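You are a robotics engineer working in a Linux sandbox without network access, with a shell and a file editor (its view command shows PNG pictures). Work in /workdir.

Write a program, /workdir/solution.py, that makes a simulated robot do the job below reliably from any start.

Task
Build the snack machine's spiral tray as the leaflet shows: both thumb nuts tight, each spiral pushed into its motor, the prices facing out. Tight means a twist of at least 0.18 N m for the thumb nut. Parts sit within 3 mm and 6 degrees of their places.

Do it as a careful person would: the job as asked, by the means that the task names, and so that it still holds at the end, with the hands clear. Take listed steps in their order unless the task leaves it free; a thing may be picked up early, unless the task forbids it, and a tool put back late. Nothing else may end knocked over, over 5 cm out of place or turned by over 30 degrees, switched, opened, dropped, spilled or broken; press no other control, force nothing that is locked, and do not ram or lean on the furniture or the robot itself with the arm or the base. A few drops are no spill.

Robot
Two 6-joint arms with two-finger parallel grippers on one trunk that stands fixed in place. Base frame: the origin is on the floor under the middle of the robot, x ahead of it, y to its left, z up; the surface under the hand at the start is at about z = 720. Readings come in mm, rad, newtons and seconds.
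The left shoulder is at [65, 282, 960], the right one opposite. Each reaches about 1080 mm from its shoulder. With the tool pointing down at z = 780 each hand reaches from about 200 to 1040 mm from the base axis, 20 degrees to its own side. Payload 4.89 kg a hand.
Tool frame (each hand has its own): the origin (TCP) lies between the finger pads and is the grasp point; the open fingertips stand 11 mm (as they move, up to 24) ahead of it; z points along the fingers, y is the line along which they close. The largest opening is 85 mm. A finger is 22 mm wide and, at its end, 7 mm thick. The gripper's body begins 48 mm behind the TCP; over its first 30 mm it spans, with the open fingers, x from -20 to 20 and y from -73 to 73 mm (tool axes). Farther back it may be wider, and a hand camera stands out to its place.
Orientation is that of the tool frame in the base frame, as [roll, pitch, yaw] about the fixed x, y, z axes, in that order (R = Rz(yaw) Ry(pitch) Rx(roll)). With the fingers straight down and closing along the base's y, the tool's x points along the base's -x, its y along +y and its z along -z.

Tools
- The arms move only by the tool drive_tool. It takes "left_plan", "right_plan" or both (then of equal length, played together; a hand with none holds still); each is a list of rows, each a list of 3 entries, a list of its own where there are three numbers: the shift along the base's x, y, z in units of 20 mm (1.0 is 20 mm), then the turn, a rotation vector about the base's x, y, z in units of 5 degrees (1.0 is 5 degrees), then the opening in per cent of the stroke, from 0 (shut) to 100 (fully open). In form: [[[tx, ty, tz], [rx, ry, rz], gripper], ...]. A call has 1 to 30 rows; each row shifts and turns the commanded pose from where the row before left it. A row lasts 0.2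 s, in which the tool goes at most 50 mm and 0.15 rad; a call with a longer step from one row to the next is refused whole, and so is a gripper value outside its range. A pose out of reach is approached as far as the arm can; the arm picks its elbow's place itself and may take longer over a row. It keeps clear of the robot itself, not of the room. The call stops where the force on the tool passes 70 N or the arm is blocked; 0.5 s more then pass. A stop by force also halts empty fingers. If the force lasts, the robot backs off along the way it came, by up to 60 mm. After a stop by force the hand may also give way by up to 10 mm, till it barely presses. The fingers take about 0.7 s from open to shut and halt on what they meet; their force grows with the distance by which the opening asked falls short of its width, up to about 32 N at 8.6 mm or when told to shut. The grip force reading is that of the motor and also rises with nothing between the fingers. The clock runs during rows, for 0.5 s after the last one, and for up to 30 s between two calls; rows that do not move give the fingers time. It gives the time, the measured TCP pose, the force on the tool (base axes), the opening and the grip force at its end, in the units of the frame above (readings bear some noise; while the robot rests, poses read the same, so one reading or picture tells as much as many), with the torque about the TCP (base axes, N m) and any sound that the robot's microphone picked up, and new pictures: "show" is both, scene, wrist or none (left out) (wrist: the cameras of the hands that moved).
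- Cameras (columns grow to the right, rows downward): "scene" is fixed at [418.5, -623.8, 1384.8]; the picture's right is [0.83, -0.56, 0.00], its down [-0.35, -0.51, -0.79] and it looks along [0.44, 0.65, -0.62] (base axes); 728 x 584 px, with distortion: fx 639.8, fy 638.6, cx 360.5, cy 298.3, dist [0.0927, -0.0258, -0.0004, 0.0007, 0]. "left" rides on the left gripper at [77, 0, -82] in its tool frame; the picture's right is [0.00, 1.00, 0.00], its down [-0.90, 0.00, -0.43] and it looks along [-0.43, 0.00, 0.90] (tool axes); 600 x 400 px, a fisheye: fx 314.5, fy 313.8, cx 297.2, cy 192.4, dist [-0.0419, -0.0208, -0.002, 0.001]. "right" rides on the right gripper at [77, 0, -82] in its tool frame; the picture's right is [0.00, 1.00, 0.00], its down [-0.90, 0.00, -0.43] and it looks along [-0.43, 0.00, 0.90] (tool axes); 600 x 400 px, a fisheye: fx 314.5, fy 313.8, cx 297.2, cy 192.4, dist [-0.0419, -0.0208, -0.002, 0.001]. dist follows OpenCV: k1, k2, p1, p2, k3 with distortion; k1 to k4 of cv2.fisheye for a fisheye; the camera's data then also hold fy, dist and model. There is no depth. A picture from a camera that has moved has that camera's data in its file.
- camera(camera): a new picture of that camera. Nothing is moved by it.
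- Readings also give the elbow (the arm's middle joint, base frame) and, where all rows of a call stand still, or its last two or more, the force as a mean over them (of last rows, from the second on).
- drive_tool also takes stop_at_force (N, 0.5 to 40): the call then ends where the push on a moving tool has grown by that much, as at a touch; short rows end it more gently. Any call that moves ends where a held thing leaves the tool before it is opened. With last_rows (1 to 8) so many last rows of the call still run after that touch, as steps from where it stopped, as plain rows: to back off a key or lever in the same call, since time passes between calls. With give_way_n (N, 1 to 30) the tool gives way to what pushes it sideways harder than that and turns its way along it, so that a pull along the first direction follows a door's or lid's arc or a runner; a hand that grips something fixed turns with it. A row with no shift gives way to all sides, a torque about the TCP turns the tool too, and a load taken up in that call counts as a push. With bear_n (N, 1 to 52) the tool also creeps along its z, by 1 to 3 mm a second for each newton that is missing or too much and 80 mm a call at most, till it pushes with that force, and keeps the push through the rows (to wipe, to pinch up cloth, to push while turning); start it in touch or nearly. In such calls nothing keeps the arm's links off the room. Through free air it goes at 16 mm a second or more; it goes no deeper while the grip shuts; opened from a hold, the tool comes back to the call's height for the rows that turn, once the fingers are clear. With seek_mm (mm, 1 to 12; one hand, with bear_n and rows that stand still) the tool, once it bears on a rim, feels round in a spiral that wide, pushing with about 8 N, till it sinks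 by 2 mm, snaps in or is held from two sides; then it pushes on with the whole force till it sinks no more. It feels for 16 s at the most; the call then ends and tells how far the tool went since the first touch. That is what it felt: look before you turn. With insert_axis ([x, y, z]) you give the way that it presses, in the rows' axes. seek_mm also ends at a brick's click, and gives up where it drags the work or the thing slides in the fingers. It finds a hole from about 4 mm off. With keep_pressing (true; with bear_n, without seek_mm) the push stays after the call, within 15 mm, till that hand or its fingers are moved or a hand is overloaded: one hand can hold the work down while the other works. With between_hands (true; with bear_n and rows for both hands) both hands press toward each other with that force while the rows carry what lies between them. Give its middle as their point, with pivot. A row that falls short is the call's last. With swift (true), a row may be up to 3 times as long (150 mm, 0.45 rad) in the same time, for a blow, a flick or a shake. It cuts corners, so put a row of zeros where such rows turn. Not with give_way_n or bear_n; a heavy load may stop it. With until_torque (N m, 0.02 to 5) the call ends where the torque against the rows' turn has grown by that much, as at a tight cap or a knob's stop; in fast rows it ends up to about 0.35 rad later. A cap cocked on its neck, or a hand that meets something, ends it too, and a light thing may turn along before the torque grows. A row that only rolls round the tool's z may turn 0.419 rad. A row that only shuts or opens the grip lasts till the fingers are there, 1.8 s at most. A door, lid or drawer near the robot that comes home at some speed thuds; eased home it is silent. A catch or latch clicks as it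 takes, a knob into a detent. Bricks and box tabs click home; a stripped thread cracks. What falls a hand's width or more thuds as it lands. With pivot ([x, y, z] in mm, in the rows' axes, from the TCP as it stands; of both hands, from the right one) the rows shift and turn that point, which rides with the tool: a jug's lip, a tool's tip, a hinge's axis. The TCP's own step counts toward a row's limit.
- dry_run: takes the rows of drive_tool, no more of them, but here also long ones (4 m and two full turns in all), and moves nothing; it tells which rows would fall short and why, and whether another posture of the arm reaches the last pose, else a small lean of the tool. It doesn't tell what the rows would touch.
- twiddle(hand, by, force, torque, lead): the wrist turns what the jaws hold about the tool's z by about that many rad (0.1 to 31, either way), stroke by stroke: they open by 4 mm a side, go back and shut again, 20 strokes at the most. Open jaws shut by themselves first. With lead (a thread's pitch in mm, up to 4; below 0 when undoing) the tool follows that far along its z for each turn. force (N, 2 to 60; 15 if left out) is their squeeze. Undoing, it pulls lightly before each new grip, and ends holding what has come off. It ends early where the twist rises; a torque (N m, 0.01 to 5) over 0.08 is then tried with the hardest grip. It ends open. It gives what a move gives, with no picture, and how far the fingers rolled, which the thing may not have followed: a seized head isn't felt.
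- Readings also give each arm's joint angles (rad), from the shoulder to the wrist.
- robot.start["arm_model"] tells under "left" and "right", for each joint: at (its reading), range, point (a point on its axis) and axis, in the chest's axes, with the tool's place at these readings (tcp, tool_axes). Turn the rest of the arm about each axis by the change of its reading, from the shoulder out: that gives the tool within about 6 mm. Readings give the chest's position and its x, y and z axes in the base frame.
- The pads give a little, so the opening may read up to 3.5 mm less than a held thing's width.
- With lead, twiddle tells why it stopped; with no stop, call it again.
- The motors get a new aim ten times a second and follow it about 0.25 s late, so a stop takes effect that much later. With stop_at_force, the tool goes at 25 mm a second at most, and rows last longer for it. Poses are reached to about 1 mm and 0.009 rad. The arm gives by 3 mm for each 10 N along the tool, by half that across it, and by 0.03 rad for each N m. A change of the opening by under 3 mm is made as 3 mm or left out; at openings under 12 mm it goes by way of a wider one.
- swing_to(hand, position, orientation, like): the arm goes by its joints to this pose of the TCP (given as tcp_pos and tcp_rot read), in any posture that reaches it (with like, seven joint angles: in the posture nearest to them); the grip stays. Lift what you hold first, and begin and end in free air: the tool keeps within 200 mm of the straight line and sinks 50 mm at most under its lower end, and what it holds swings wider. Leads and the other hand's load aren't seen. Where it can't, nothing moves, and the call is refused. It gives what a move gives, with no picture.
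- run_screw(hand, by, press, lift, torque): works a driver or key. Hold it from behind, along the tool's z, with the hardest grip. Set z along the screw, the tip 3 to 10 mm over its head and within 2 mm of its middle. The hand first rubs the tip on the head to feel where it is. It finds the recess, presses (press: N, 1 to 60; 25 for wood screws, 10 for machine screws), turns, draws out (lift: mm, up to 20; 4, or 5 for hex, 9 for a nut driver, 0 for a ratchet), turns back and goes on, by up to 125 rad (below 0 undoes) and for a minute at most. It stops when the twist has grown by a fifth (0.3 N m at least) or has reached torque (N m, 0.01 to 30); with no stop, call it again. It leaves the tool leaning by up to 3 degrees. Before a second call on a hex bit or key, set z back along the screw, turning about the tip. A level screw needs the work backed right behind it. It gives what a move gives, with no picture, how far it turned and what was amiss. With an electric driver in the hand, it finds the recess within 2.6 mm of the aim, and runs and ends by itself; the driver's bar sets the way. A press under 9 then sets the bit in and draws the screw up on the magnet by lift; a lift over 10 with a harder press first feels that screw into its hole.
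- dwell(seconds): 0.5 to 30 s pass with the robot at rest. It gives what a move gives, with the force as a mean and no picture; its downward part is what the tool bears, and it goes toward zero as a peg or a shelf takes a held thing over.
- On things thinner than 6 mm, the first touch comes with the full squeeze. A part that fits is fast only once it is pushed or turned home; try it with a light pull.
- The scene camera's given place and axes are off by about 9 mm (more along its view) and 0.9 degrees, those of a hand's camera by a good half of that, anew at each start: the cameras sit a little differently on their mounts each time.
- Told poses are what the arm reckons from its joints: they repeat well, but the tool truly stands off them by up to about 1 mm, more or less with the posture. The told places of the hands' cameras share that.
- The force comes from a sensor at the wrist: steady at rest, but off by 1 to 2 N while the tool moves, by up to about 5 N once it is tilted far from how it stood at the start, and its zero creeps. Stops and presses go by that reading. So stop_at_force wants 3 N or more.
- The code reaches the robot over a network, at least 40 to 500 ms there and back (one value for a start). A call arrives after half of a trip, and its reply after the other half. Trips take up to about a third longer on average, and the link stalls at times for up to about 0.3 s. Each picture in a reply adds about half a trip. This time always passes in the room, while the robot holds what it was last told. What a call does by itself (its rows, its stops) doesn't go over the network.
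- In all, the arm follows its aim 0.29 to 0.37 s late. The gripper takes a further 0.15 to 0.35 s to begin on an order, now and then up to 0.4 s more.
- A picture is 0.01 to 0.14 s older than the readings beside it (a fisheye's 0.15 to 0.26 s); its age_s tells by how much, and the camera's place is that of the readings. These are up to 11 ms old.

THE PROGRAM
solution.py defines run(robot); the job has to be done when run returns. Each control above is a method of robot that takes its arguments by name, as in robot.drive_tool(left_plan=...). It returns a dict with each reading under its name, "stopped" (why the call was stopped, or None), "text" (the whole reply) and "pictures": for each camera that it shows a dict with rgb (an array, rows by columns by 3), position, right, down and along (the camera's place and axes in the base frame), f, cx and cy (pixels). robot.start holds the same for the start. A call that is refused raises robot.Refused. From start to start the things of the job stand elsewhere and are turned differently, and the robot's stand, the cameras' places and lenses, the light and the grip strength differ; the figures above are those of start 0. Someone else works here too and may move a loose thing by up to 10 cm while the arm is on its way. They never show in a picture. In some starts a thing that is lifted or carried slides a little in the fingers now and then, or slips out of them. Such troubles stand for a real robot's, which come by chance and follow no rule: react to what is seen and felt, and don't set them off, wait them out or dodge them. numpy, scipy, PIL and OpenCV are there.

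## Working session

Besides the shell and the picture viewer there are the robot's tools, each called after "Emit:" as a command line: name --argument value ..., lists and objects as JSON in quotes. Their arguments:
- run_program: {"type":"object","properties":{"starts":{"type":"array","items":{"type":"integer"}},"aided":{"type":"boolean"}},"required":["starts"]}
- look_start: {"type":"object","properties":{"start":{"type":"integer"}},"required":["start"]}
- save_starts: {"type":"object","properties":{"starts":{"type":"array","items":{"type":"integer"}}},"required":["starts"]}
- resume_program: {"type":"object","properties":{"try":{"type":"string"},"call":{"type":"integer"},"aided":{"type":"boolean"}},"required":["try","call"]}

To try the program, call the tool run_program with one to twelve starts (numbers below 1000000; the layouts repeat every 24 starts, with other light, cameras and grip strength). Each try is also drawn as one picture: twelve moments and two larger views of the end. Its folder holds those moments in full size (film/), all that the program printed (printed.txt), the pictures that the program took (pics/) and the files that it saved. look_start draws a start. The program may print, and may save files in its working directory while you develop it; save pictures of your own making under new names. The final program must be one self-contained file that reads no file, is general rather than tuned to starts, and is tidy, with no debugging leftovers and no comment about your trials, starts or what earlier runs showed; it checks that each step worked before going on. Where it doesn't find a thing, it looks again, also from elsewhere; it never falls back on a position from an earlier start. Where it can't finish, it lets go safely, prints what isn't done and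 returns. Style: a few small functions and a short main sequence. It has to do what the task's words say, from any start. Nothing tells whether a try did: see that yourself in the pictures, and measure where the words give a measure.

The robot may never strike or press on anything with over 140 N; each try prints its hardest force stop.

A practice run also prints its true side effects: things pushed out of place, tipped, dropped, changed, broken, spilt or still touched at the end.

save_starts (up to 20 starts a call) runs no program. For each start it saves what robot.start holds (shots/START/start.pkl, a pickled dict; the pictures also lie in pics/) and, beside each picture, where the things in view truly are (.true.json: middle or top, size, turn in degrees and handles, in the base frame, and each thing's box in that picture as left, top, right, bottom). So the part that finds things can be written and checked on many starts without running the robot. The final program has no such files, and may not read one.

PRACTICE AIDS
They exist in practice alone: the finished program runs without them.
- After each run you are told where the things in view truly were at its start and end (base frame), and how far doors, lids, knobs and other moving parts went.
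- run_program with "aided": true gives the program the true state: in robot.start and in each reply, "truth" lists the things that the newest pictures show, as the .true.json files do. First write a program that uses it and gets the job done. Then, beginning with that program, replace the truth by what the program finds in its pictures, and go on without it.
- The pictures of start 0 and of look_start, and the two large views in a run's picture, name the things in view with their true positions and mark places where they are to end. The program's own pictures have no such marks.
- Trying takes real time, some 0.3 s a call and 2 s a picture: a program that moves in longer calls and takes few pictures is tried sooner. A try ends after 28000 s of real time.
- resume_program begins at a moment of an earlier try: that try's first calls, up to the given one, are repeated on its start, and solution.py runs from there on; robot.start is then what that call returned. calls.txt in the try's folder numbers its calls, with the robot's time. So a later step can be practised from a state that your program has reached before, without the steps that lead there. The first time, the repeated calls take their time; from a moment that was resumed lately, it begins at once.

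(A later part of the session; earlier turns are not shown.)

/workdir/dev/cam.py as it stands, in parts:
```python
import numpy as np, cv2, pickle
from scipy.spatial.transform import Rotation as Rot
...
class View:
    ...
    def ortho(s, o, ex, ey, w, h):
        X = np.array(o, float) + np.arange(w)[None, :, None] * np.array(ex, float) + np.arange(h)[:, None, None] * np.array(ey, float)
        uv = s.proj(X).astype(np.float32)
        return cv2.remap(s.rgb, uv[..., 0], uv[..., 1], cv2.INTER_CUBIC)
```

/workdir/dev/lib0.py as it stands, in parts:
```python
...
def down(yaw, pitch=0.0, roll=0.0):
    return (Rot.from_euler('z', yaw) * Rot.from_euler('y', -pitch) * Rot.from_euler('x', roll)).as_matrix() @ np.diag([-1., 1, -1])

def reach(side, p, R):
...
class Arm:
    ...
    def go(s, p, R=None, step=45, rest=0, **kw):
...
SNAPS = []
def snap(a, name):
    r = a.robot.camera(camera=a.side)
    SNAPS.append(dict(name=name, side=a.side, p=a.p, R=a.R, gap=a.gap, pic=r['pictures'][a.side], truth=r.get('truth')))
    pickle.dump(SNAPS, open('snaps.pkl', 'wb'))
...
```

View /workdir/pics/a.png

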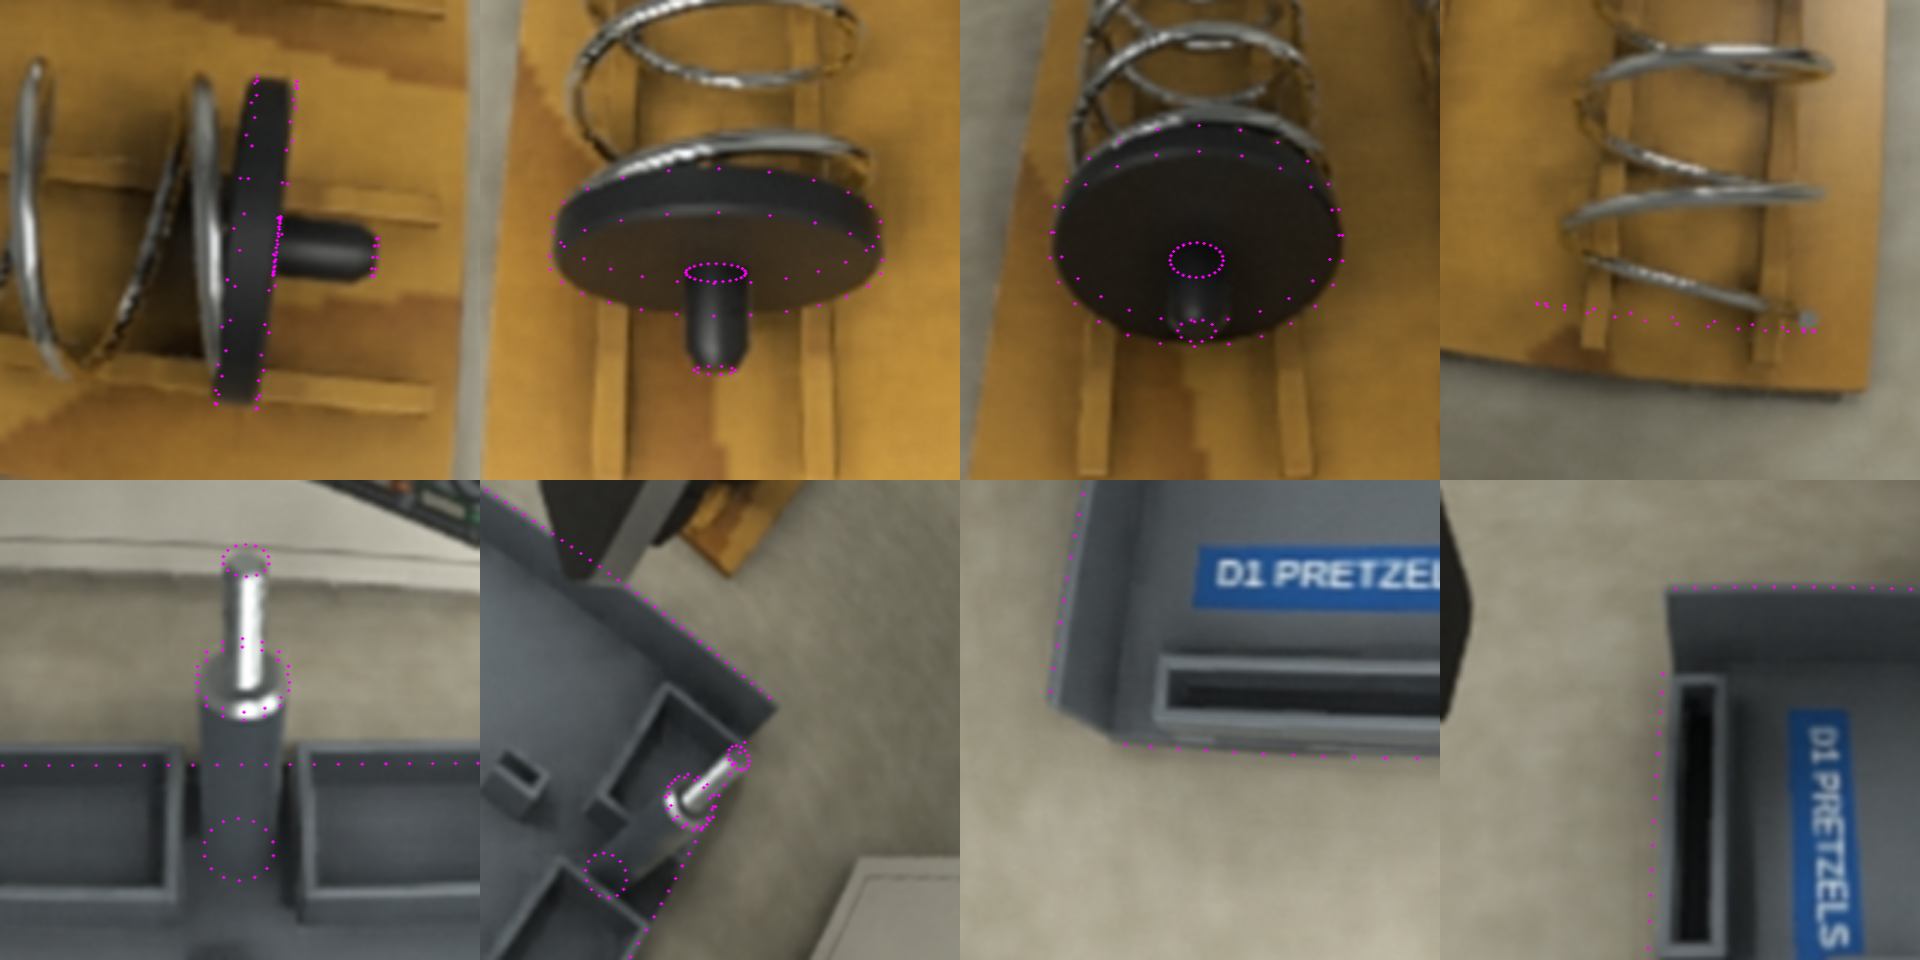

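```bash
cd /workdir
cat dev/lib0.py > solution.py; cat >> solution.py <<'E'

def over(a, X, yaw, h, name, back=0):
    R = down(yaw)
    s = 1 if a.side == 'left' else -1
    p = np.array([X[0] - back * np.cos(yaw), X[1] - back * np.sin(yaw), 720 + h])
    while reach(a.side, p, R)[0] > 790:
        p[:2] += (np.array([60, 420 * s]) - p[:2]) * 0.01
    a.go(p, R, rest=2); snap(a, name)

def run(robot):
    L, R = Arm(robot, 'left'), Arm(robot, 'right')
    t = [t for t in robot.start['truth'] if t['name'] == 'spiral tray'][0]
    T = np.array(t['centre'])
    R.go([450, -480, 1000], down(0))
    over(L, [640, 200], 0, 280, 'survey'); over(L, [780, 170], 0, 280, 'survey')
    for yaw, d in [(0, (0, 0)), (1.6, (-40, 40)), (-1.6, (-40, -40)), (2.5, (-60, 0))]:
        over(L, T[:2] + d, yaw, 180, 'tray')
    over(L, [640, 400], 0, 260, 'survey'); over(L, [720, 560], 0, 260, 'survey'); over(L, [880, 400], 0, 260, 'survey'); over(L, [900, 560], 0, 260, 'survey')
    L.go([450, 520, 1000], down(0))
    for yaw, d in [(0, (-60, -100)), (1.6, (-100, -20)), (-1.6, (-100, -140)), (3.1, (-140, -80))]:
        over(R, T[:2] + d, yaw, 180, 'tray')
    for X in [(640, -60), (640, -300), (760, -180), (880, -90), (900, -330)]:
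        over(R, X, 0, 260, 'survey')
    if abs(T[0] - 815) < 0.5 and abs(T[1] - 136) < 0.5:
        R.go([600, -100, 960], down(0))
        for yaw in (0, 1.57):
            for g in (100, 35):
                R.grip = g; R.go([600, -100, 960], down(yaw), rest=5)
                L.go([600, 130, 990], down(-1.57, 1.15), rest=2); snap(L, 'gripper'); SNAPS[-1]['other'] = (R.p, R.R, R.gap)
        snap(L, 'end')
E
```

```text
(no output)
```

Emit:
run_program --starts '[0]' --aided true

```text
start 0: the program ran to its end; ended at 126 s after 60 calls; force stops 0; side effects: none; picture: runs/006_start0/film.png
truly, at the start (base frame, mm): spiral tray middle [815.0, 136.0, 763.0], turned -89.0 degrees; spiral motor middle [745.0, -340.0, 748.0], turned 26.0 degrees; spiral motor middle [600.0, -231.0, 748.0], turned 113.0 degrees; spiral motor middle [880.0, -304.0, 748.0], turned -36.0 degrees; spiral motor middle [999.0, -281.0, 748.0], turned -140.0 degrees; clamp bar middle [604.0, 184.0, 726.0], turned -72.0 degrees; wire spiral middle [627.0, 492.0, 750.0], turned 173.0 degrees; wire spiral middle [706.0, 483.0, 750.0], turned 173.0 degrees; wire spiral middle [786.0, 474.0, 750.0], turned 173.0 degrees; wire spiral middle [865.0, 465.0, 750.0], turned 173.0 degrees; lane divider middle [710.0, -158.0, 754.0], turned 15.0 degrees; lane divider middle [744.0, -149.0, 754.0], turned 15.0 degrees; lane divider middle [778.0, -141.0, 754.0], turned 15.0 degrees; blue price tag middle [843.0, -103.0, 744.0], turned -86.0 degrees; purple price tag middle [889.0, -191.0, 744.0], turned -86.0 degrees; orange price tag middle [849.0, -193.0, 744.0], turned -86.0 degrees
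truly, at the end (base frame, mm): spiral tray middle [815.0, 136.0, 763.0], turned -89.0 degrees; spiral motor middle [745.0, -340.0, 748.0], turned 26.0 degrees; spiral motor middle [600.0, -231.0, 748.0], turned 113.0 degrees; spiral motor middle [880.0, -304.0, 748.0], turned -36.0 degrees; spiral motor middle [999.0, -281.0, 748.0], turned -140.0 degrees; clamp bar middle [604.0, 184.0, 726.0], turned -72.0 degrees; wire spiral middle [627.0, 492.0, 750.0], turned 173.0 degrees; wire spiral middle [706.0, 483.0, 750.0], turned 173.0 degrees; wire spiral middle [865.0, 465.0, 750.0], turned 173.0 degrees; lane divider middle [710.0, -158.0, 754.0], turned 15.0 degrees; lane divider middle [744.0, -149.0, 754.0], turned 15.0 degrees; lane divider middle [778.0, -141.0, 754.0], turned 15.0 degrees; blue price tag middle [843.0, -103.0, 744.0], turned -86.0 degrees; purple price tag middle [889.0, -191.0, 744.0], turned -86.0 degrees; orange price tag middle [849.0, -193.0, 744.0], turned -86.0 degrees; green price tag middle [883.0, -101.0, 744.0], turned -86.0 degrees
.9 ["right joints allow a turn about the tool's z of: [2.967, -2.967]"]
right [ 760. -180.  980.] -> [ 757.  -182.   980.8] rot err [ 0.15  0.11 -0.09] F [-0.5  0.1  0.1] M [-0.03 -0.05  0.03] gap 85.0 None 94.2 ["right joints allow a turn about the tool's z of: [2.793, -3.142]"]
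right [ 847.7 -103.   980. ] -> [ 844.7 -105.4  981.3] rot err [ 0.15  0.11 -0.09] F [0.  0.6 0.1] M [-0.09  0.    0.02] gap 85.0 None 96.4 ["right joints allow a turn about the tool's z of: [2.793, -3.142]"]
right [ 900. -330.  980.] -> [ 897.1 -332.7  981.4] rot err [ 0.15 -0.   -0.09] F [0.  1.2 0.1] M [-0.17  0.03  0.01] gap 85.0 None 99.2 ["right joints allow a turn about the tool's z of: [2.967, -2.967]"]
right [ 600 -100  960] -> [ 597.6 -101.7  961.5] rot err [ 0.15  0.11 -0.21] F [-0.3  0.3  0.1] M [-0.04 -0.05  0.02] gap 85.0 None 102.1 ["right joints allow a turn about the tool's z of: [2.618, -3.316]"]
right [ 600 -100  960] -> [ 597.9 -102.   961.5] rot err [ 0.15  0.23 -0.21] F [0.  0.7 0.5] M [-0.11 -0.01  0.01] gap 85.0 None 104.2 ["right joints allow a turn about the tool's z of: [2.618, -3.316]"]
left [600 130 990] -> [600.7 130.4 991.4] rot err [0.06 0.01 0.23] F [0.9 0.  1. ] M [ 0.1   0.04 -0.19] gap 85.0 None 108.7 ["left joints allow a turn about the tool's z of: [1.222, -4.887]"]
right [ 600 -100  960] -> [ 597.9 -101.9  961.5] rot err [ 0.15  0.23 -0.21] F [0.2 0.7 0.1] M [-0.09  0.02  0.01] gap 29.7 None 111.8 ["right joints allow a turn about the tool's z of: [2.618, -3.316]"]
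left [600 130 990] -> [600.8 130.4 991.6] rot err [ 0.11 -0.04 -0.18] F [0.9 0.3 0.8] M [ 0.06  0.04 -0.18] gap 85.0 None 113.3 ["left joints allow a turn about the tool's z of: [1.222, -4.887]"]
right [ 600 -100  960] -> [ 597.8 -102.1  962. ] rot err [-0.11  0.32 -0.14] F [0.4 0.6 0.3] M [-0.09  0.07  0.01] gap 84.7 None 119.3 ["right joints allow a turn about the tool's z of: [4.189, -1.745]"]
left [600 130 990] -> [600.8 130.4 991.6] rot err [ 0.11 -0.04 -0.18] F [1.  0.4 0.8] M [ 0.05  0.05 -0.21] gap 85.0 None 120.8 ["left joints allow a turn about the tool's z of: [1.222, -4.887]"]
right [ 600 -100  960] -> [ 597.8 -102.1  962. ] rot err [-0.11  0.32 -0.14] F [0.4 0.3 0.2] M [-0.04  0.07  0.  ] gap 29.7 None 124.0 ["right joints allow a turn about the tool's z of: [4.189, -1.745]"]
left [600 130 990] -> [600.8 130.4 991.6] rot err [ 0.11 -0.04 -0.18] F [1.1 0.6 0.8] M [ 0.05  0.05 -0.23] gap 85.0 None 125.5 ["left joints allow a turn about the tool's z of: [1.222, -4.887]"]
```

```bash
cd /workdir; grep -E "^right" runs/006_start0/printed.txt | sed 's/"right joints allow[^"]*"//; s/F \[.*gap//' | cut -c1-260 | head -8; python3 - <<'E'
import sys; sys.path.insert(0,'/workdir/dev')
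from cam import *
S=[s for s in pickle.load(open('/workdir/runs/006_start0/snaps.pkl','rb')) if s['name']=='gripper']; c=np.load('/workdir/dev/corr1.npy')
ims=[]
for i in (0,2,3):
    s=S[i]; v=View(s,c); p,R,g=s['other']; ax=R[:,0] if i<2 else R[:,1]
    k=3; im=v.ortho(p-110*ax-150*R[:,2],ax/k,R[:,2]/k,220*k,190*k); im=np.clip((im/255.)**.6*255,0,255).astype(np.uint8)
    for a in range(-100,101,20): cv2.line(im,((a+110)*k,0),((a+110)*k,600),(255,0,0),1); cv2.putText(im,str(a),((a+110)*k,10),0,.35,(255,255,0))
    for a in range(-140,41,20): cv2.line(im,(0,(a+150)*k),(700,(a+150)*k),(255,0,0),1); cv2.putText(im,str(a),(0,(a+150)*k),0,.35,(255,255,0))
    ims.append(im[:,:,::-1])
cv2.imwrite('/workdir/pics/a.png',np.hstack(ims))
E
```

```text
right [ 450 -480 1000] -> [ 449.4 -479.9  999.9] rot err [0.32 0.   0.09]  85.0 None 2.2 []
right [755.  36. 900.] -> [754.7  36.9 900.3] rot err [ 0.03  0.29 -0.21]  85.0 None 56.1 []
right [715. 116. 900.] -> [715.3 115.5 900.7] rot err [-0.23  0.14 -0.2 ]  85.0 None 61.2 []
right [715.  -4. 900.] -> [715.5  -4.  900.4] rot err [ 0.17 -0.1   0.2 ]  85.0 None 69.8 []
right [675.  56. 900.] -> [673.8  54.6 900.5] rot err [-0.33 -0.16 -0.42]  85.0 None 80.6 []
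right [640. -60. 980.] -> [637.1 -62.4 981.2] rot err [ 0.09 -0.11 -0.09]  85.0 None 89.1 []
right [ 640. -300.  980.] -> [ 637.4 -302.7  981.5] rot err [ 0.09  0.11 -0.09]  85.0 None 91.9 []
right [ 760. -180.  980.] -> [ 757.  -182.   980.8] rot err [ 0.15  0.11 -0.09]  85.0 None 94.2 []
```

View /workdir/pics/a.png

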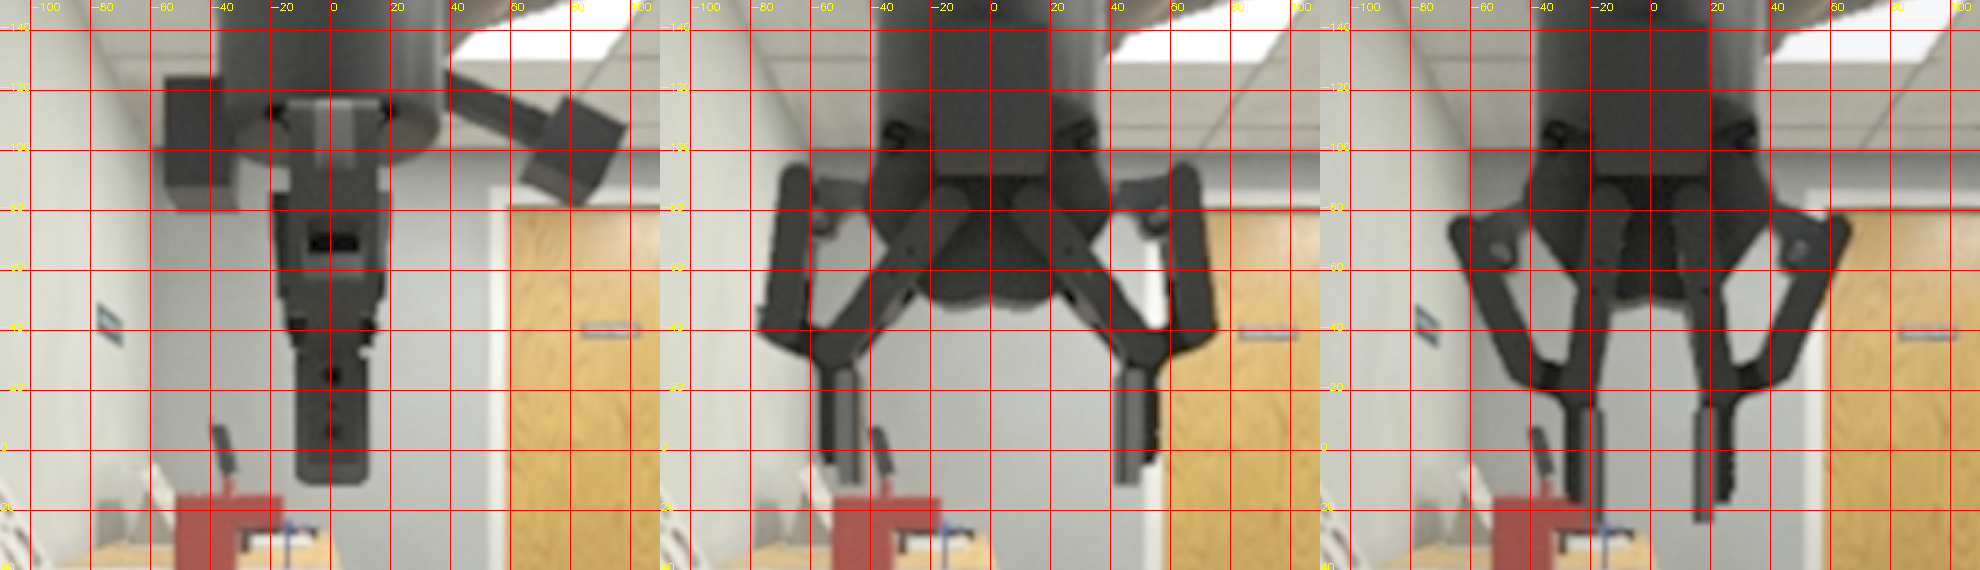

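```bash
cd /workdir
python3 - <<'E'
s=open('solution.py').read()
s=s[:s.index("    if abs(T[0] - 815)")]
s=s.replace("import numpy as np","print = lambda *a: None\nimport numpy as np",1)
open('solution.py','w').write(s)
E
```

```text
(no output)
```

Emit:
run_program --starts '[1,2,3,4,9,10,11,13,14,16,19,22]' --aided true

```text
start 1: the program ran to its end; ended at 111 s after 46 calls; force stops 0; side effects: none; picture: runs/007_start1/film.png
truly, at the start (base frame, mm): spiral tray middle [781.0, 112.0, 763.0], turned -88.0 degrees; spiral motor middle [595.0, -348.0, 748.0], turned 124.0 degrees; spiral motor middle [772.0, -282.0, 748.0], turned 150.0 degrees; spiral motor middle [677.0, -354.0, 748.0], turned 69.0 degrees; spiral motor middle [714.0, -139.0, 748.0], turned -28.0 degrees; clamp bar middle [605.0, 92.0, 726.0], turned -90.0 degrees; wire spiral middle [613.0, 401.0, 750.0], turned -170.0 degrees; wire spiral middle [691.0, 415.0, 750.0], turned -170.0 degrees; wire spiral middle [758.0, 508.0, 750.0], turned -170.0 degrees; wire spiral middle [849.0, 442.0, 750.0], turned -170.0 degrees; lane divider middle [576.0, -174.0, 754.0], turned -9.0 degrees; lane divider middle [611.0, -180.0, 754.0], turned -9.0 degrees; lane divider middle [645.0, -185.0, 754.0], turned -9.0 degrees; blue price tag middle [857.0, -113.0, 744.0], turned -99.0 degrees; purple price tag middle [884.0, -208.0, 744.0], turned -99.0 degrees; orange price tag middle [844.0, -202.0, 744.0], turned -99.0 degrees
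truly, at the end (base frame, mm): spiral tray middle [781.0, 112.0, 763.0], turned -88.0 degrees; spiral motor middle [595.0, -348.0, 748.0], turned 124.0 degrees; spiral motor middle [772.0, -282.0, 748.0], turned 150.0 degrees; spiral motor middle [677.0, -354.0, 748.0], turned 69.0 degrees; spiral motor middle [714.0, -139.0, 748.0], turned -28.0 degrees; clamp bar middle [605.0, 92.0, 726.0], turned -90.0 degrees; wire spiral middle [613.0, 401.0, 750.0], turned -170.0 degrees; wire spiral middle [691.0, 415.0, 750.0], turned -170.0 degrees; wire spiral middle [758.0, 508.0, 750.0], turned -170.0 degrees; wire spiral middle [849.0, 442.0, 750.0], turned -170.0 degrees; lane divider middle [576.0, -174.0, 754.0], turned -9.0 degrees; lane divider middle [611.0, -180.0, 754.0], turned -9.0 degrees; lane divider middle [645.0, -185.0, 754.0], turned -9.0 degrees; blue price tag middle [857.0, -113.0, 744.0], turned -99.0 degrees; purple price tag middle [884.0, -208.0, 744.0], turned -99.0 degrees; orange price tag middle [844.0, -202.0, 744.0], turned -99.0 degrees

start 2: the program ran to its end; ended at 102 s after 46 calls; force stops 0; side effects: none; picture: runs/007_start2/film.png
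truly, at the start (base frame, mm): spiral tray middle [831.0, 120.0, 763.0], turned -97.0 degrees; spiral motor middle [805.0, -101.0, 748.0], turned 78.0 degrees; spiral motor middle [938.0, -305.0, 748.0], turned 137.0 degrees; spiral motor middle [844.0, -325.0, 748.0], turned -98.0 degrees; spiral motor middle [1065.0, -158.0, 748.0], turned 133.0 degrees; clamp bar middle [651.0, 88.0, 726.0], turned -86.0 degrees; wire spiral middle [685.0, 435.0, 750.0], turned -160.0 degrees; wire spiral middle [760.0, 462.0, 750.0], turned -160.0 degrees; wire spiral middle [836.0, 490.0, 750.0], turned -160.0 degrees; wire spiral middle [911.0, 517.0, 750.0], turned -160.0 degrees; lane divider middle [636.0, -169.0, 754.0], turned -15.0 degrees; lane divider middle [670.0, -178.0, 754.0], turned -15.0 degrees; lane divider middle [704.0, -187.0, 754.0], turned -15.0 degrees; blue price tag middle [892.0, -100.0, 744.0], turned -106.0 degrees; purple price tag middle [906.0, -197.0, 744.0], turned -106.0 degrees; orange price tag middle [867.0, -187.0, 744.0], turned -106.0 degrees
truly, at the end (base frame, mm): spiral tray middle [831.0, 120.0, 763.0], turned -97.0 degrees; spiral motor middle [805.0, -101.0, 748.0], turned 78.0 degrees; spiral motor middle [938.0, -305.0, 748.0], turned 137.0 degrees; spiral motor middle [844.0, -325.0, 748.0], turned -98.0 degrees; spiral motor middle [1065.0, -158.0, 748.0], turned 133.0 degrees; clamp bar middle [651.0, 88.0, 726.0], turned -86.0 degrees; wire spiral middle [685.0, 435.0, 750.0], turned -160.0 degrees; wire spiral middle [760.0, 462.0, 750.0], turned -160.0 degrees; wire spiral middle [836.0, 490.0, 750.0], turned -160.0 degrees; wire spiral middle [911.0, 517.0, 750.0], turned -160.0 degrees; lane divider middle [636.0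, -169.0, 754.0], turned -15.0 degrees; lane divider middle [670.0, -178.0, 754.0], turned -15.0 degrees; lane divider middle [704.0, -187.0, 754.0], turned -15.0 degrees; blue price tag middle [892.0, -100.0, 744.0], turned -106.0 degrees; purple price tag middle [906.0, -197.0, 744.0], turned -106.0 degrees; orange price tag middle [867.0, -187.0, 744.0], turned -106.0 degrees

start 3: the program ran to its end; ended at 104 s after 46 calls; force stops 0; side effects: none; picture: runs/007_start3/film.png
truly, at the start (base frame, mm): spiral tray middle [814.0, 180.0, 763.0], turned -94.0 degrees; spiral motor middle [763.0, -184.0, 748.0], turned -125.0 degrees; spiral motor middle [631.0, -255.0, 748.0], turned 140.0 degrees; spiral motor middle [998.0, -174.0, 748.0], turned -92.0 degrees; spiral motor middle [801.0, -292.0, 748.0], turned -53.0 degrees; clamp bar middle [630.0, 171.0, 726.0], turned -94.0 degrees; wire spiral middle [677.0, 516.0, 750.0], turned 171.0 degrees; wire spiral middle [756.0, 504.0, 750.0], turned 171.0 degrees; wire spiral middle [835.0, 492.0, 750.0], turned 171.0 degrees; wire spiral middle [1054.0, 502.0, 744.0], turned 137.0 degrees; lane divider middle [617.0, -91.0, 754.0], turned 4.0 degrees; lane divider middle [652.0, -89.0, 754.0], turned 4.0 degrees; lane divider middle [687.0, -86.0, 754.0], turned 4.0 degrees; blue price tag middle [856.0, -108.0, 744.0], turned -103.0 degrees; purple price tag middle [876.0, -204.0, 744.0], turned -103.0 degrees; orange price tag middle [837.0, -196.0, 744.0], turned -103.0 degrees
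truly, at the end (base frame, mm): spiral tray middle [814.0, 180.0, 763.0], turned -94.0 degrees; spiral motor middle [763.0, -184.0, 748.0], turned -125.0 degrees; spiral motor middle [631.0, -255.0, 748.0], turned 140.0 degrees; spiral motor middle [998.0, -174.0, 748.0], turned -92.0 degrees; spiral motor middle [801.0, -292.0, 748.0], turned -53.0 degrees; clamp bar middle [630.0, 171.0, 726.0], turned -94.0 degrees; wire spiral middle [677.0, 516.0, 750.0], turned 171.0 degrees; wire spiral middle [756.0, 504.0, 750.0], turned 171.0 degrees; wire spiral middle [835.0, 492.0, 750.0], turned 171.0 degrees; wire spiral middle [1054.0, 502.0, 744.0], turned 137.0 degrees; lane divider middle [617.0, -91.0, 754.0], turned 4.0 degrees; lane divider middle [652.0, -89.0, 754.0], turned 4.0 degrees; lane divider middle [687.0, -86.0, 754.0], turned 4.0 degrees; blue price tag middle [856.0, -108.0, 744.0], turned -103.0 degrees; purple price tag middle [876.0, -204.0, 744.0], turned -103.0 degrees; orange price tag middle [837.0, -196.0, 744.0], turned -103.0 degrees

start 4: the program ran to its end; ended at 92 s after 46 calls; force stops 0; side effects: none; picture: runs/007_start4/film.png
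truly, at the start (base frame, mm): spiral tray middle [767.0, 126.0, 763.0], turned -89.0 degrees; spiral motor middle [829.0, -303.0, 748.0], turned 62.0 degrees; spiral motor middle [1065.0, -173.0, 748.0], turned 44.0 degrees; spiral motor middle [752.0, -123.0, 748.0], turned -135.0 degrees; spiral motor middle [999.0, -277.0, 748.0], turned 72.0 degrees; clamp bar middle [589.0, 179.0, 726.0], turned 95.0 degrees; wire spiral middle [607.0, 451.0, 750.0], turned -176.0 degrees; wire spiral middle [687.0, 456.0, 750.0], turned -176.0 degrees; wire spiral middle [767.0, 461.0, 750.0], turned -176.0 degrees; wire spiral middle [925.0, 478.0, 748.0], turned 146.0 degrees; lane divider middle [594.0, -195.0, 754.0], turned 1.0 degrees; lane divider middle [629.0, -195.0, 754.0], turned 1.0 degrees; lane divider middle [664.0, -194.0, 754.0], turned 1.0 degrees; blue price tag middle [827.0, -89.0, 744.0], turned -93.0 degrees; purple price tag middle [863.0, -181.0, 744.0], turned -93.0 degrees; orange price tag middle [823.0, -179.0, 744.0], turned -93.0 degrees
truly, at the end (base frame, mm): spiral tray middle [767.0, 126.0, 763.0], turned -89.0 degrees; spiral motor middle [829.0, -303.0, 748.0], turned 62.0 degrees; spiral motor middle [1065.0, -173.0, 748.0], turned 44.0 degrees; spiral motor middle [752.0, -123.0, 748.0], turned -135.0 degrees; spiral motor middle [999.0, -277.0, 748.0], turned 72.0 degrees; clamp bar middle [589.0, 179.0, 726.0], turned 95.0 degrees; wire spiral middle [607.0, 451.0, 750.0], turned -176.0 degrees; wire spiral middle [687.0, 456.0, 750.0], turned -176.0 degrees; wire spiral middle [767.0, 461.0, 750.0], turned -176.0 degrees; wire spiral middle [925.0, 478.0, 748.0], turned 146.0 degrees; lane divider middle [594.0, -195.0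, 754.0], turned 1.0 degrees; lane divider middle [629.0, -195.0, 754.0], turned 1.0 degrees; lane divider middle [664.0, -194.0, 754.0], turned 1.0 degrees; blue price tag middle [827.0, -89.0, 744.0], turned -93.0 degrees; purple price tag middle [863.0, -181.0, 744.0], turned -93.0 degrees; orange price tag middle [823.0, -179.0, 744.0], turned -93.0 degrees

start 9: the program ran to its end; ended at 97 s after 45 calls; force stops 0; side effects: none; picture: runs/007_start9/film.png
truly, at the start (base frame, mm): spiral tray middle [795.0, 230.0, 763.0], turned 97.0 degrees; spiral motor middle [897.0, -206.0, 748.0], turned -25.0 degrees; spiral motor middle [796.0, -253.0, 748.0], turned -69.0 degrees; spiral motor middle [730.0, -195.0, 748.0], turned 45.0 degrees; spiral motor middle [1042.0, -92.0, 748.0], turned -171.0 degrees; clamp bar middle [607.0, 169.0, 726.0], turned -84.0 degrees; wire spiral middle [641.0, 543.0, 750.0], turned 177.0 degrees; wire spiral middle [721.0, 539.0, 750.0], turned 177.0 degrees; wire spiral middle [801.0, 535.0, 750.0], turned 177.0 degrees; wire spiral middle [1065.0, 529.0, 744.0], turned 120.0 degrees; lane divider middle [586.0, -117.0, 754.0], turned 6.0 degrees; lane divider middle [621.0, -113.0, 754.0], turned 6.0 degrees; lane divider middle [656.0, -110.0, 754.0], turned 6.0 degrees; blue price tag middle [809.0, -1.0, 744.0], turned -75.0 degrees; purple price tag middle [871.0, -77.0, 744.0], turned -75.0 degrees; orange price tag middle [832.0, -87.0, 744.0], turned -75.0 degrees
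truly, at the end (base frame, mm): spiral tray middle [795.0, 230.0, 763.0], turned 97.0 degrees; spiral motor middle [897.0, -206.0, 748.0], turned -25.0 degrees; spiral motor middle [796.0, -253.0, 748.0], turned -69.0 degrees; spiral motor middle [730.0, -195.0, 748.0], turned 45.0 degrees; spiral motor middle [1042.0, -92.0, 748.0], turned -171.0 degrees; clamp bar middle [607.0, 169.0, 726.0], turned -84.0 degrees; wire spiral middle [641.0, 543.0, 750.0], turned 177.0 degrees; wire spiral middle [721.0, 539.0, 750.0], turned 177.0 degrees; wire spiral middle [801.0, 535.0, 750.0], turned 177.0 degrees; wire spiral middle [1065.0, 529.0, 744.0], turned 120.0 degrees; lane divider middle [586.0, -117.0, 754.0], turned 6.0 degrees; lane divider middle [621.0, -113.0, 754.0], turned 6.0 degrees; lane divider middle [656.0, -110.0, 754.0], turned 6.0 degrees; blue price tag middle [809.0, -1.0, 744.0], turned -75.0 degrees; purple price tag middle [871.0, -77.0, 744.0], turned -75.0 degrees; orange price tag middle [832.0, -87.0, 744.0], turned -75.0 degrees

start 10: the program ran to its end; ended at 95 s after 46 calls; force stops 0; side effects: none; picture: runs/007_start10/film.png
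truly, at the start (base frame, mm): spiral tray middle [811.0, 167.0, 763.0], turned -83.0 degrees; spiral motor middle [782.0, -45.0, 748.0], turned -91.0 degrees; spiral motor middle [705.0, -275.0, 748.0], turned -150.0 degrees; spiral motor middle [632.0, -217.0, 748.0], turned 178.0 degrees; spiral motor middle [833.0, -50.0, 748.0], turned -90.0 degrees; clamp bar middle [625.0, 183.0, 726.0], turned -91.0 degrees; wire spiral middle [642.0, 512.0, 750.0], turned -176.0 degrees; wire spiral middle [721.0, 519.0, 750.0], turned -176.0 degrees; wire spiral middle [801.0, 525.0, 750.0], turned -176.0 degrees; wire spiral middle [881.0, 531.0, 750.0], turned -176.0 degrees; lane divider middle [646.0, -100.0, 754.0], turned 1.0 degrees; lane divider middle [681.0, -100.0, 754.0], turned 1.0 degrees; lane divider middle [716.0, -99.0, 754.0], turned 1.0 degrees; blue price tag middle [880.0, -103.0, 744.0], turned -78.0 degrees; purple price tag middle [938.0, -182.0, 744.0], turned -78.0 degrees; orange price tag middle [899.0, -191.0, 744.0], turned -78.0 degrees
truly, at the end (base frame, mm): spiral tray middle [811.0, 167.0, 763.0], turned -83.0 degrees; spiral motor middle [782.0, -45.0, 748.0], turned -91.0 degrees; spiral motor middle [705.0, -275.0, 748.0], turned -150.0 degrees; spiral motor middle [632.0, -217.0, 748.0], turned 178.0 degrees; spiral motor middle [833.0, -50.0, 748.0], turned -90.0 degrees; clamp bar middle [625.0, 183.0, 726.0], turned -91.0 degrees; wire spiral middle [642.0, 512.0, 750.0], turned -176.0 degrees; wire spiral middle [721.0, 519.0, 750.0], turned -176.0 degrees; wire spiral middle [801.0, 525.0, 750.0], turned -176.0 degrees; wire spiral middle [881.0, 531.0, 750.0], turned -176.0 degrees; lane divider middle [646.0, -100.0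, 754.0], turned 1.0 degrees; lane divider middle [681.0, -100.0, 754.0], turned 1.0 degrees; lane divider middle [716.0, -99.0, 754.0], turned 1.0 degrees; blue price tag middle [880.0, -103.0, 744.0], turned -78.0 degrees; purple price tag middle [938.0, -182.0, 744.0], turned -78.0 degrees; orange price tag middle [899.0, -191.0, 744.0], turned -78.0 degrees

start 11: the program ran to its end; ended at 92 s after 46 calls; force stops 0; side effects: none; picture: runs/007_start11/film.png
truly, at the start (base frame, mm): spiral tray middle [775.0, 174.0, 763.0], turned -86.0 degrees; spiral motor middle [1022.0, -127.0, 748.0], turned -174.0 degrees; spiral motor middle [814.0, -155.0, 748.0], turned -75.0 degrees; spiral motor middle [822.0, -318.0, 748.0], turned 4.0 degrees; spiral motor middle [816.0, -253.0, 748.0], turned 134.0 degrees; clamp bar middle [604.0, 104.0, 726.0], turned 89.0 degrees; wire spiral middle [742.0, 511.0, 750.0], turned -177.0 degrees; wire spiral middle [822.0, 515.0, 750.0], turned -177.0 degrees; wire spiral middle [902.0, 520.0, 750.0], turned -177.0 degrees; wire spiral middle [982.0, 525.0, 750.0], turned -177.0 degrees; lane divider middle [668.0, -128.0, 754.0], turned 15.0 degrees; lane divider middle [702.0, -119.0, 754.0], turned 15.0 degrees; lane divider middle [736.0, -110.0, 754.0], turned 15.0 degrees; blue price tag middle [910.0, -80.0, 744.0], turned -88.0 degrees; purple price tag middle [953.0, -168.0, 744.0], turned -88.0 degrees; orange price tag middle [913.0, -170.0, 744.0], turned -88.0 degrees
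truly, at the end (base frame, mm): spiral tray middle [775.0, 174.0, 763.0], turned -86.0 degrees; spiral motor middle [1022.0, -127.0, 748.0], turned -174.0 degrees; spiral motor middle [814.0, -155.0, 748.0], turned -75.0 degrees; spiral motor middle [822.0, -318.0, 748.0], turned 4.0 degrees; spiral motor middle [816.0, -253.0, 748.0], turned 134.0 degrees; clamp bar middle [604.0, 104.0, 726.0], turned 89.0 degrees; wire spiral middle [742.0, 511.0, 750.0], turned -177.0 degrees; wire spiral middle [822.0, 515.0, 750.0], turned -177.0 degrees; wire spiral middle [902.0, 520.0, 750.0], turned -177.0 degrees; wire spiral middle [982.0, 525.0, 750.0], turned -177.0 degrees; lane divider middle [668.0, -128.0, 754.0], turned 15.0 degrees; lane divider middle [702.0, -119.0, 754.0], turned 15.0 degrees; lane divider middle [736.0, -110.0, 754.0], turned 15.0 degrees; blue price tag middle [910.0, -80.0, 744.0], turned -88.0 degrees; purple price tag middle [953.0, -168.0, 744.0], turned -88.0 degrees; orange price tag middle [913.0, -170.0, 744.0], turned -88.0 degrees

start 13: the program ran to its end; ended at 104 s after 46 calls; force stops 0; side effects: none; picture: runs/007_start13/film.png
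truly, at the start (base frame, mm): spiral tray middle [845.0, 177.0, 763.0], turned -86.0 degrees; spiral motor middle [1035.0, -118.0, 748.0], turned -61.0 degrees; spiral motor middle [780.0, -176.0, 748.0], turned 135.0 degrees; spiral motor middle [818.0, -89.0, 748.0], turned 171.0 degrees; spiral motor middle [749.0, -257.0, 748.0], turned 102.0 degrees; clamp bar middle [633.0, 221.0, 726.0], turned -91.0 degrees; wire spiral middle [670.0, 512.0, 750.0], turned -175.0 degrees; wire spiral middle [750.0, 518.0, 750.0], turned -175.0 degrees; wire spiral middle [830.0, 524.0, 750.0], turned -175.0 degrees; wire spiral middle [1000.0, 532.0, 748.0], turned 120.0 degrees; lane divider middle [621.0, -121.0, 754.0], turned 2.0 degrees; lane divider middle [656.0, -120.0, 754.0], turned 2.0 degrees; lane divider middle [691.0, -119.0, 754.0], turned 2.0 degrees; blue price tag middle [909.0, -87.0, 744.0], turned -92.0 degrees; purple price tag middle [946.0, -179.0, 744.0], turned -92.0 degrees; orange price tag middle [907.0, -177.0, 744.0], turned -92.0 degrees
truly, at the end (base frame, mm): spiral tray middle [845.0, 177.0, 763.0], turned -86.0 degrees; spiral motor middle [1035.0, -118.0, 748.0], turned -61.0 degrees; spiral motor middle [780.0, -176.0, 748.0], turned 135.0 degrees; spiral motor middle [818.0, -89.0, 748.0], turned 171.0 degrees; spiral motor middle [749.0, -257.0, 748.0], turned 102.0 degrees; clamp bar middle [633.0, 221.0, 726.0], turned -91.0 degrees; wire spiral middle [670.0, 512.0, 750.0], turned -175.0 degrees; wire spiral middle [750.0, 518.0, 750.0], turned -175.0 degrees; wire spiral middle [830.0, 524.0, 750.0], turned -175.0 degrees; wire spiral middle [1000.0, 532.0, 748.0], turned 120.0 degrees; lane divider middle [621.0, -121.0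, 754.0], turned 2.0 degrees; lane divider middle [656.0, -120.0, 754.0], turned 2.0 degrees; lane divider middle [691.0, -119.0, 754.0], turned 2.0 degrees; blue price tag middle [909.0, -87.0, 744.0], turned -92.0 degrees; purple price tag middle [946.0, -179.0, 744.0], turned -92.0 degrees; orange price tag middle [907.0, -177.0, 744.0], turned -92.0 degrees

start 14: the program ran to its end; ended at 101 s after 46 calls; force stops 0; side effects: none; picture: runs/007_start14/film.png
truly, at the start (base frame, mm): spiral tray middle [774.0, 119.0, 763.0], turned -93.0 degrees; spiral motor middle [928.0, -120.0, 748.0], turned -158.0 degrees; spiral motor middle [760.0, -186.0, 748.0], turned -12.0 degrees; spiral motor middle [791.0, -286.0, 748.0], turned -170.0 degrees; spiral motor middle [776.0, -372.0, 748.0], turned -9.0 degrees; clamp bar middle [611.0, 121.0, 726.0], turned 90.0 degrees; wire spiral middle [633.0, 462.0, 750.0], turned 178.0 degrees; wire spiral middle [712.0, 459.0, 750.0], turned 178.0 degrees; wire spiral middle [792.0, 455.0, 750.0], turned 178.0 degrees; wire spiral middle [963.0, 430.0, 748.0], turned 77.0 degrees; lane divider middle [585.0, -208.0, 754.0], turned 11.0 degrees; lane divider middle [619.0, -202.0, 754.0], turned 11.0 degrees; lane divider middle [653.0, -195.0, 754.0], turned 11.0 degrees; blue price tag middle [818.0, -105.0, 744.0], turned -87.0 degrees; purple price tag middle [862.0, -193.0, 744.0], turned -87.0 degrees; orange price tag middle [822.0, -195.0, 744.0], turned -87.0 degrees
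truly, at the end (base frame, mm): spiral tray middle [774.0, 119.0, 763.0], turned -93.0 degrees; spiral motor middle [928.0, -120.0, 748.0], turned -158.0 degrees; spiral motor middle [760.0, -186.0, 748.0], turned -12.0 degrees; spiral motor middle [791.0, -286.0, 748.0], turned -170.0 degrees; spiral motor middle [776.0, -372.0, 748.0], turned -9.0 degrees; clamp bar middle [611.0, 121.0, 726.0], turned 90.0 degrees; wire spiral middle [633.0, 462.0, 750.0], turned 178.0 degrees; wire spiral middle [712.0, 459.0, 750.0], turned 178.0 degrees; wire spiral middle [792.0, 455.0, 750.0], turned 178.0 degrees; wire spiral middle [963.0, 430.0, 748.0], turned 77.0 degrees; lane divider middle [585.0, -208.0, 754.0], turned 11.0 degrees; lane divider middle [619.0, -202.0, 754.0], turned 11.0 degrees; lane divider middle [653.0, -195.0, 754.0], turned 11.0 degrees; blue price tag middle [818.0, -105.0, 744.0], turned -87.0 degrees; purple price tag middle [862.0, -193.0, 744.0], turned -87.0 degrees; orange price tag middle [822.0, -195.0, 744.0], turned -87.0 degrees

start 16: the program ran to its end; ended at 91 s after 45 calls; force stops 0; side effects: none; picture: runs/007_start16/film.png
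truly, at the start (base frame, mm): spiral tray middle [838.0, 226.0, 763.0], turned -99.0 degrees; spiral motor middle [865.0, -199.0, 748.0], turned -45.0 degrees; spiral motor middle [748.0, -240.0, 748.0], turned 178.0 degrees; spiral motor middle [1051.0, -42.0, 748.0], turned -57.0 degrees; spiral motor middle [959.0, -210.0, 748.0], turned 135.0 degrees; clamp bar middle [632.0, 211.0, 726.0], turned -86.0 degrees; wire spiral middle [662.0, 574.0, 750.0], turned 171.0 degrees; wire spiral middle [741.0, 561.0, 750.0], turned 171.0 degrees; wire spiral middle [820.0, 548.0, 750.0], turned 171.0 degrees; wire spiral middle [899.0, 535.0, 750.0], turned 171.0 degrees; lane divider middle [624.0, -56.0, 754.0], turned -5.0 degrees; lane divider middle [659.0, -60.0, 754.0], turned -5.0 degrees; lane divider middle [694.0, -63.0, 754.0], turned -5.0 degrees; blue price tag middle [886.0, -8.0, 744.0], turned -95.0 degrees; purple price tag middle [919.0, -101.0, 744.0], turned -95.0 degrees; orange price tag middle [879.0, -98.0, 744.0], turned -95.0 degrees
truly, at the end (base frame, mm): spiral tray middle [838.0, 226.0, 763.0], turned -99.0 degrees; spiral motor middle [865.0, -199.0, 748.0], turned -45.0 degrees; spiral motor middle [748.0, -240.0, 748.0], turned 178.0 degrees; spiral motor middle [1051.0, -42.0, 748.0], turned -57.0 degrees; spiral motor middle [959.0, -210.0, 748.0], turned 135.0 degrees; clamp bar middle [632.0, 211.0, 726.0], turned -86.0 degrees; wire spiral middle [662.0, 574.0, 750.0], turned 171.0 degrees; wire spiral middle [741.0, 561.0, 750.0], turned 171.0 degrees; wire spiral middle [820.0, 548.0, 750.0], turned 171.0 degrees; wire spiral middle [899.0, 535.0, 750.0], turned 171.0 degrees; lane divider middle [624.0, -56.0, 754.0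], turned -5.0 degrees; lane divider middle [659.0, -60.0, 754.0], turned -5.0 degrees; lane divider middle [694.0, -63.0, 754.0], turned -5.0 degrees; blue price tag middle [886.0, -8.0, 744.0], turned -95.0 degrees; purple price tag middle [919.0, -101.0, 744.0], turned -95.0 degrees; orange price tag middle [879.0, -98.0, 744.0], turned -95.0 degrees

start 19: the program ran to its end; ended at 113 s after 45 calls; force stops 0; side effects: none; picture: runs/007_start19/film.png
truly, at the start (base frame, mm): spiral tray middle [846.0, 186.0, 763.0], turned 93.0 degrees; spiral motor middle [838.0, -139.0, 748.0], turned 131.0 degrees; spiral motor middle [840.0, -310.0, 748.0], turned -139.0 degrees; spiral motor middle [750.0, -266.0, 748.0], turned 87.0 degrees; spiral motor middle [748.0, -57.0, 748.0], turned -83.0 degrees; clamp bar middle [632.0, 180.0, 726.0], turned -73.0 degrees; wire spiral middle [675.0, 510.0, 750.0], turned -179.0 degrees; wire spiral middle [755.0, 511.0, 750.0], turned -179.0 degrees; wire spiral middle [835.0, 512.0, 750.0], turned -179.0 degrees; wire spiral middle [1017.0, 484.0, 748.0], turned 84.0 degrees; lane divider middle [617.0, -152.0, 754.0], turned 8.0 degrees; lane divider middle [651.0, -147.0, 754.0], turned 8.0 degrees; lane divider middle [686.0, -142.0, 754.0], turned 8.0 degrees; blue price tag middle [922.0, -53.0, 744.0], turned -88.0 degrees; purple price tag middle [965.0, -142.0, 744.0], turned -88.0 degrees; orange price tag middle [925.0, -143.0, 744.0], turned -88.0 degrees
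truly, at the end (base frame, mm): spiral tray middle [846.0, 186.0, 763.0], turned 93.0 degrees; spiral motor middle [838.0, -139.0, 748.0], turned 131.0 degrees; spiral motor middle [840.0, -310.0, 748.0], turned -139.0 degrees; spiral motor middle [750.0, -266.0, 748.0], turned 87.0 degrees; spiral motor middle [748.0, -57.0, 748.0], turned -83.0 degrees; clamp bar middle [632.0, 180.0, 726.0], turned -73.0 degrees; wire spiral middle [675.0, 510.0, 750.0], turned -179.0 degrees; wire spiral middle [755.0, 511.0, 750.0], turned -179.0 degrees; wire spiral middle [835.0, 512.0, 750.0], turned -179.0 degrees; wire spiral middle [1017.0, 484.0, 748.0], turned 84.0 degrees; lane divider middle [617.0, -152.0, 754.0], turned 8.0 degrees; lane divider middle [651.0, -147.0, 754.0], turned 8.0 degrees; lane divider middle [686.0, -142.0, 754.0], turned 8.0 degrees; blue price tag middle [922.0, -53.0, 744.0], turned -88.0 degrees; purple price tag middle [965.0, -142.0, 744.0], turned -88.0 degrees; orange price tag middle [925.0, -143.0, 744.0], turned -88.0 degrees

start 22: the program ran to its end; ended at 97 s after 45 calls; force stops 0; side effects: none; picture: runs/007_start22/film.png
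truly, at the start (base frame, mm): spiral tray middle [892.0, 191.0, 763.0], turned -92.0 degrees; spiral motor middle [959.0, -277.0, 748.0], turned -103.0 degrees; spiral motor middle [691.0, -242.0, 748.0], turned 2.0 degrees; spiral motor middle [785.0, -83.0, 748.0], turned 91.0 degrees; spiral motor middle [847.0, -13.0, 748.0], turned -158.0 degrees; clamp bar middle [715.0, 148.0, 726.0], turned -91.0 degrees; wire spiral middle [721.0, 476.0, 750.0], turned -180.0 degrees; wire spiral middle [801.0, 476.0, 750.0], turned -180.0 degrees; wire spiral middle [881.0, 476.0, 750.0], turned -180.0 degrees; wire spiral middle [1109.0, 429.0, 744.0], turned 73.0 degrees; lane divider middle [659.0, -100.0, 754.0], turned 2.0 degrees; lane divider middle [694.0, -99.0, 754.0], turned 2.0 degrees; lane divider middle [729.0, -98.0, 754.0], turned 2.0 degrees; blue price tag middle [946.0, -59.0, 744.0], turned -112.0 degrees; purple price tag middle [950.0, -158.0, 744.0], turned -112.0 degrees; orange price tag middle [913.0, -143.0, 744.0], turned -112.0 degrees
truly, at the end (base frame, mm): spiral tray middle [892.0, 191.0, 763.0], turned -92.0 degrees; spiral motor middle [959.0, -277.0, 748.0], turned -103.0 degrees; spiral motor middle [691.0, -242.0, 748.0], turned 2.0 degrees; spiral motor middle [785.0, -83.0, 748.0], turned 91.0 degrees; spiral motor middle [847.0, -13.0, 748.0], turned -158.0 degrees; clamp bar middle [715.0, 148.0, 726.0], turned -91.0 degrees; wire spiral middle [721.0, 476.0, 750.0], turned -180.0 degrees; wire spiral middle [801.0, 476.0, 750.0], turned -180.0 degrees; wire spiral middle [881.0, 476.0, 750.0], turned -180.0 degrees; wire spiral middle [1109.0, 429.0, 744.0], turned 73.0 degrees; lane divider middle [659.0, -100.0,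 754.0], turned 2.0 degrees; lane divider middle [694.0, -99.0, 754.0], turned 2.0 degrees; lane divider middle [729.0, -98.0, 754.0], turned 2.0 degrees; blue price tag middle [946.0, -59.0, 744.0], turned -112.0 degrees; purple price tag middle [950.0, -158.0, 744.0], turned -112.0 degrees; orange price tag middle [913.0, -143.0, 744.0], turned -112.0 degrees
```

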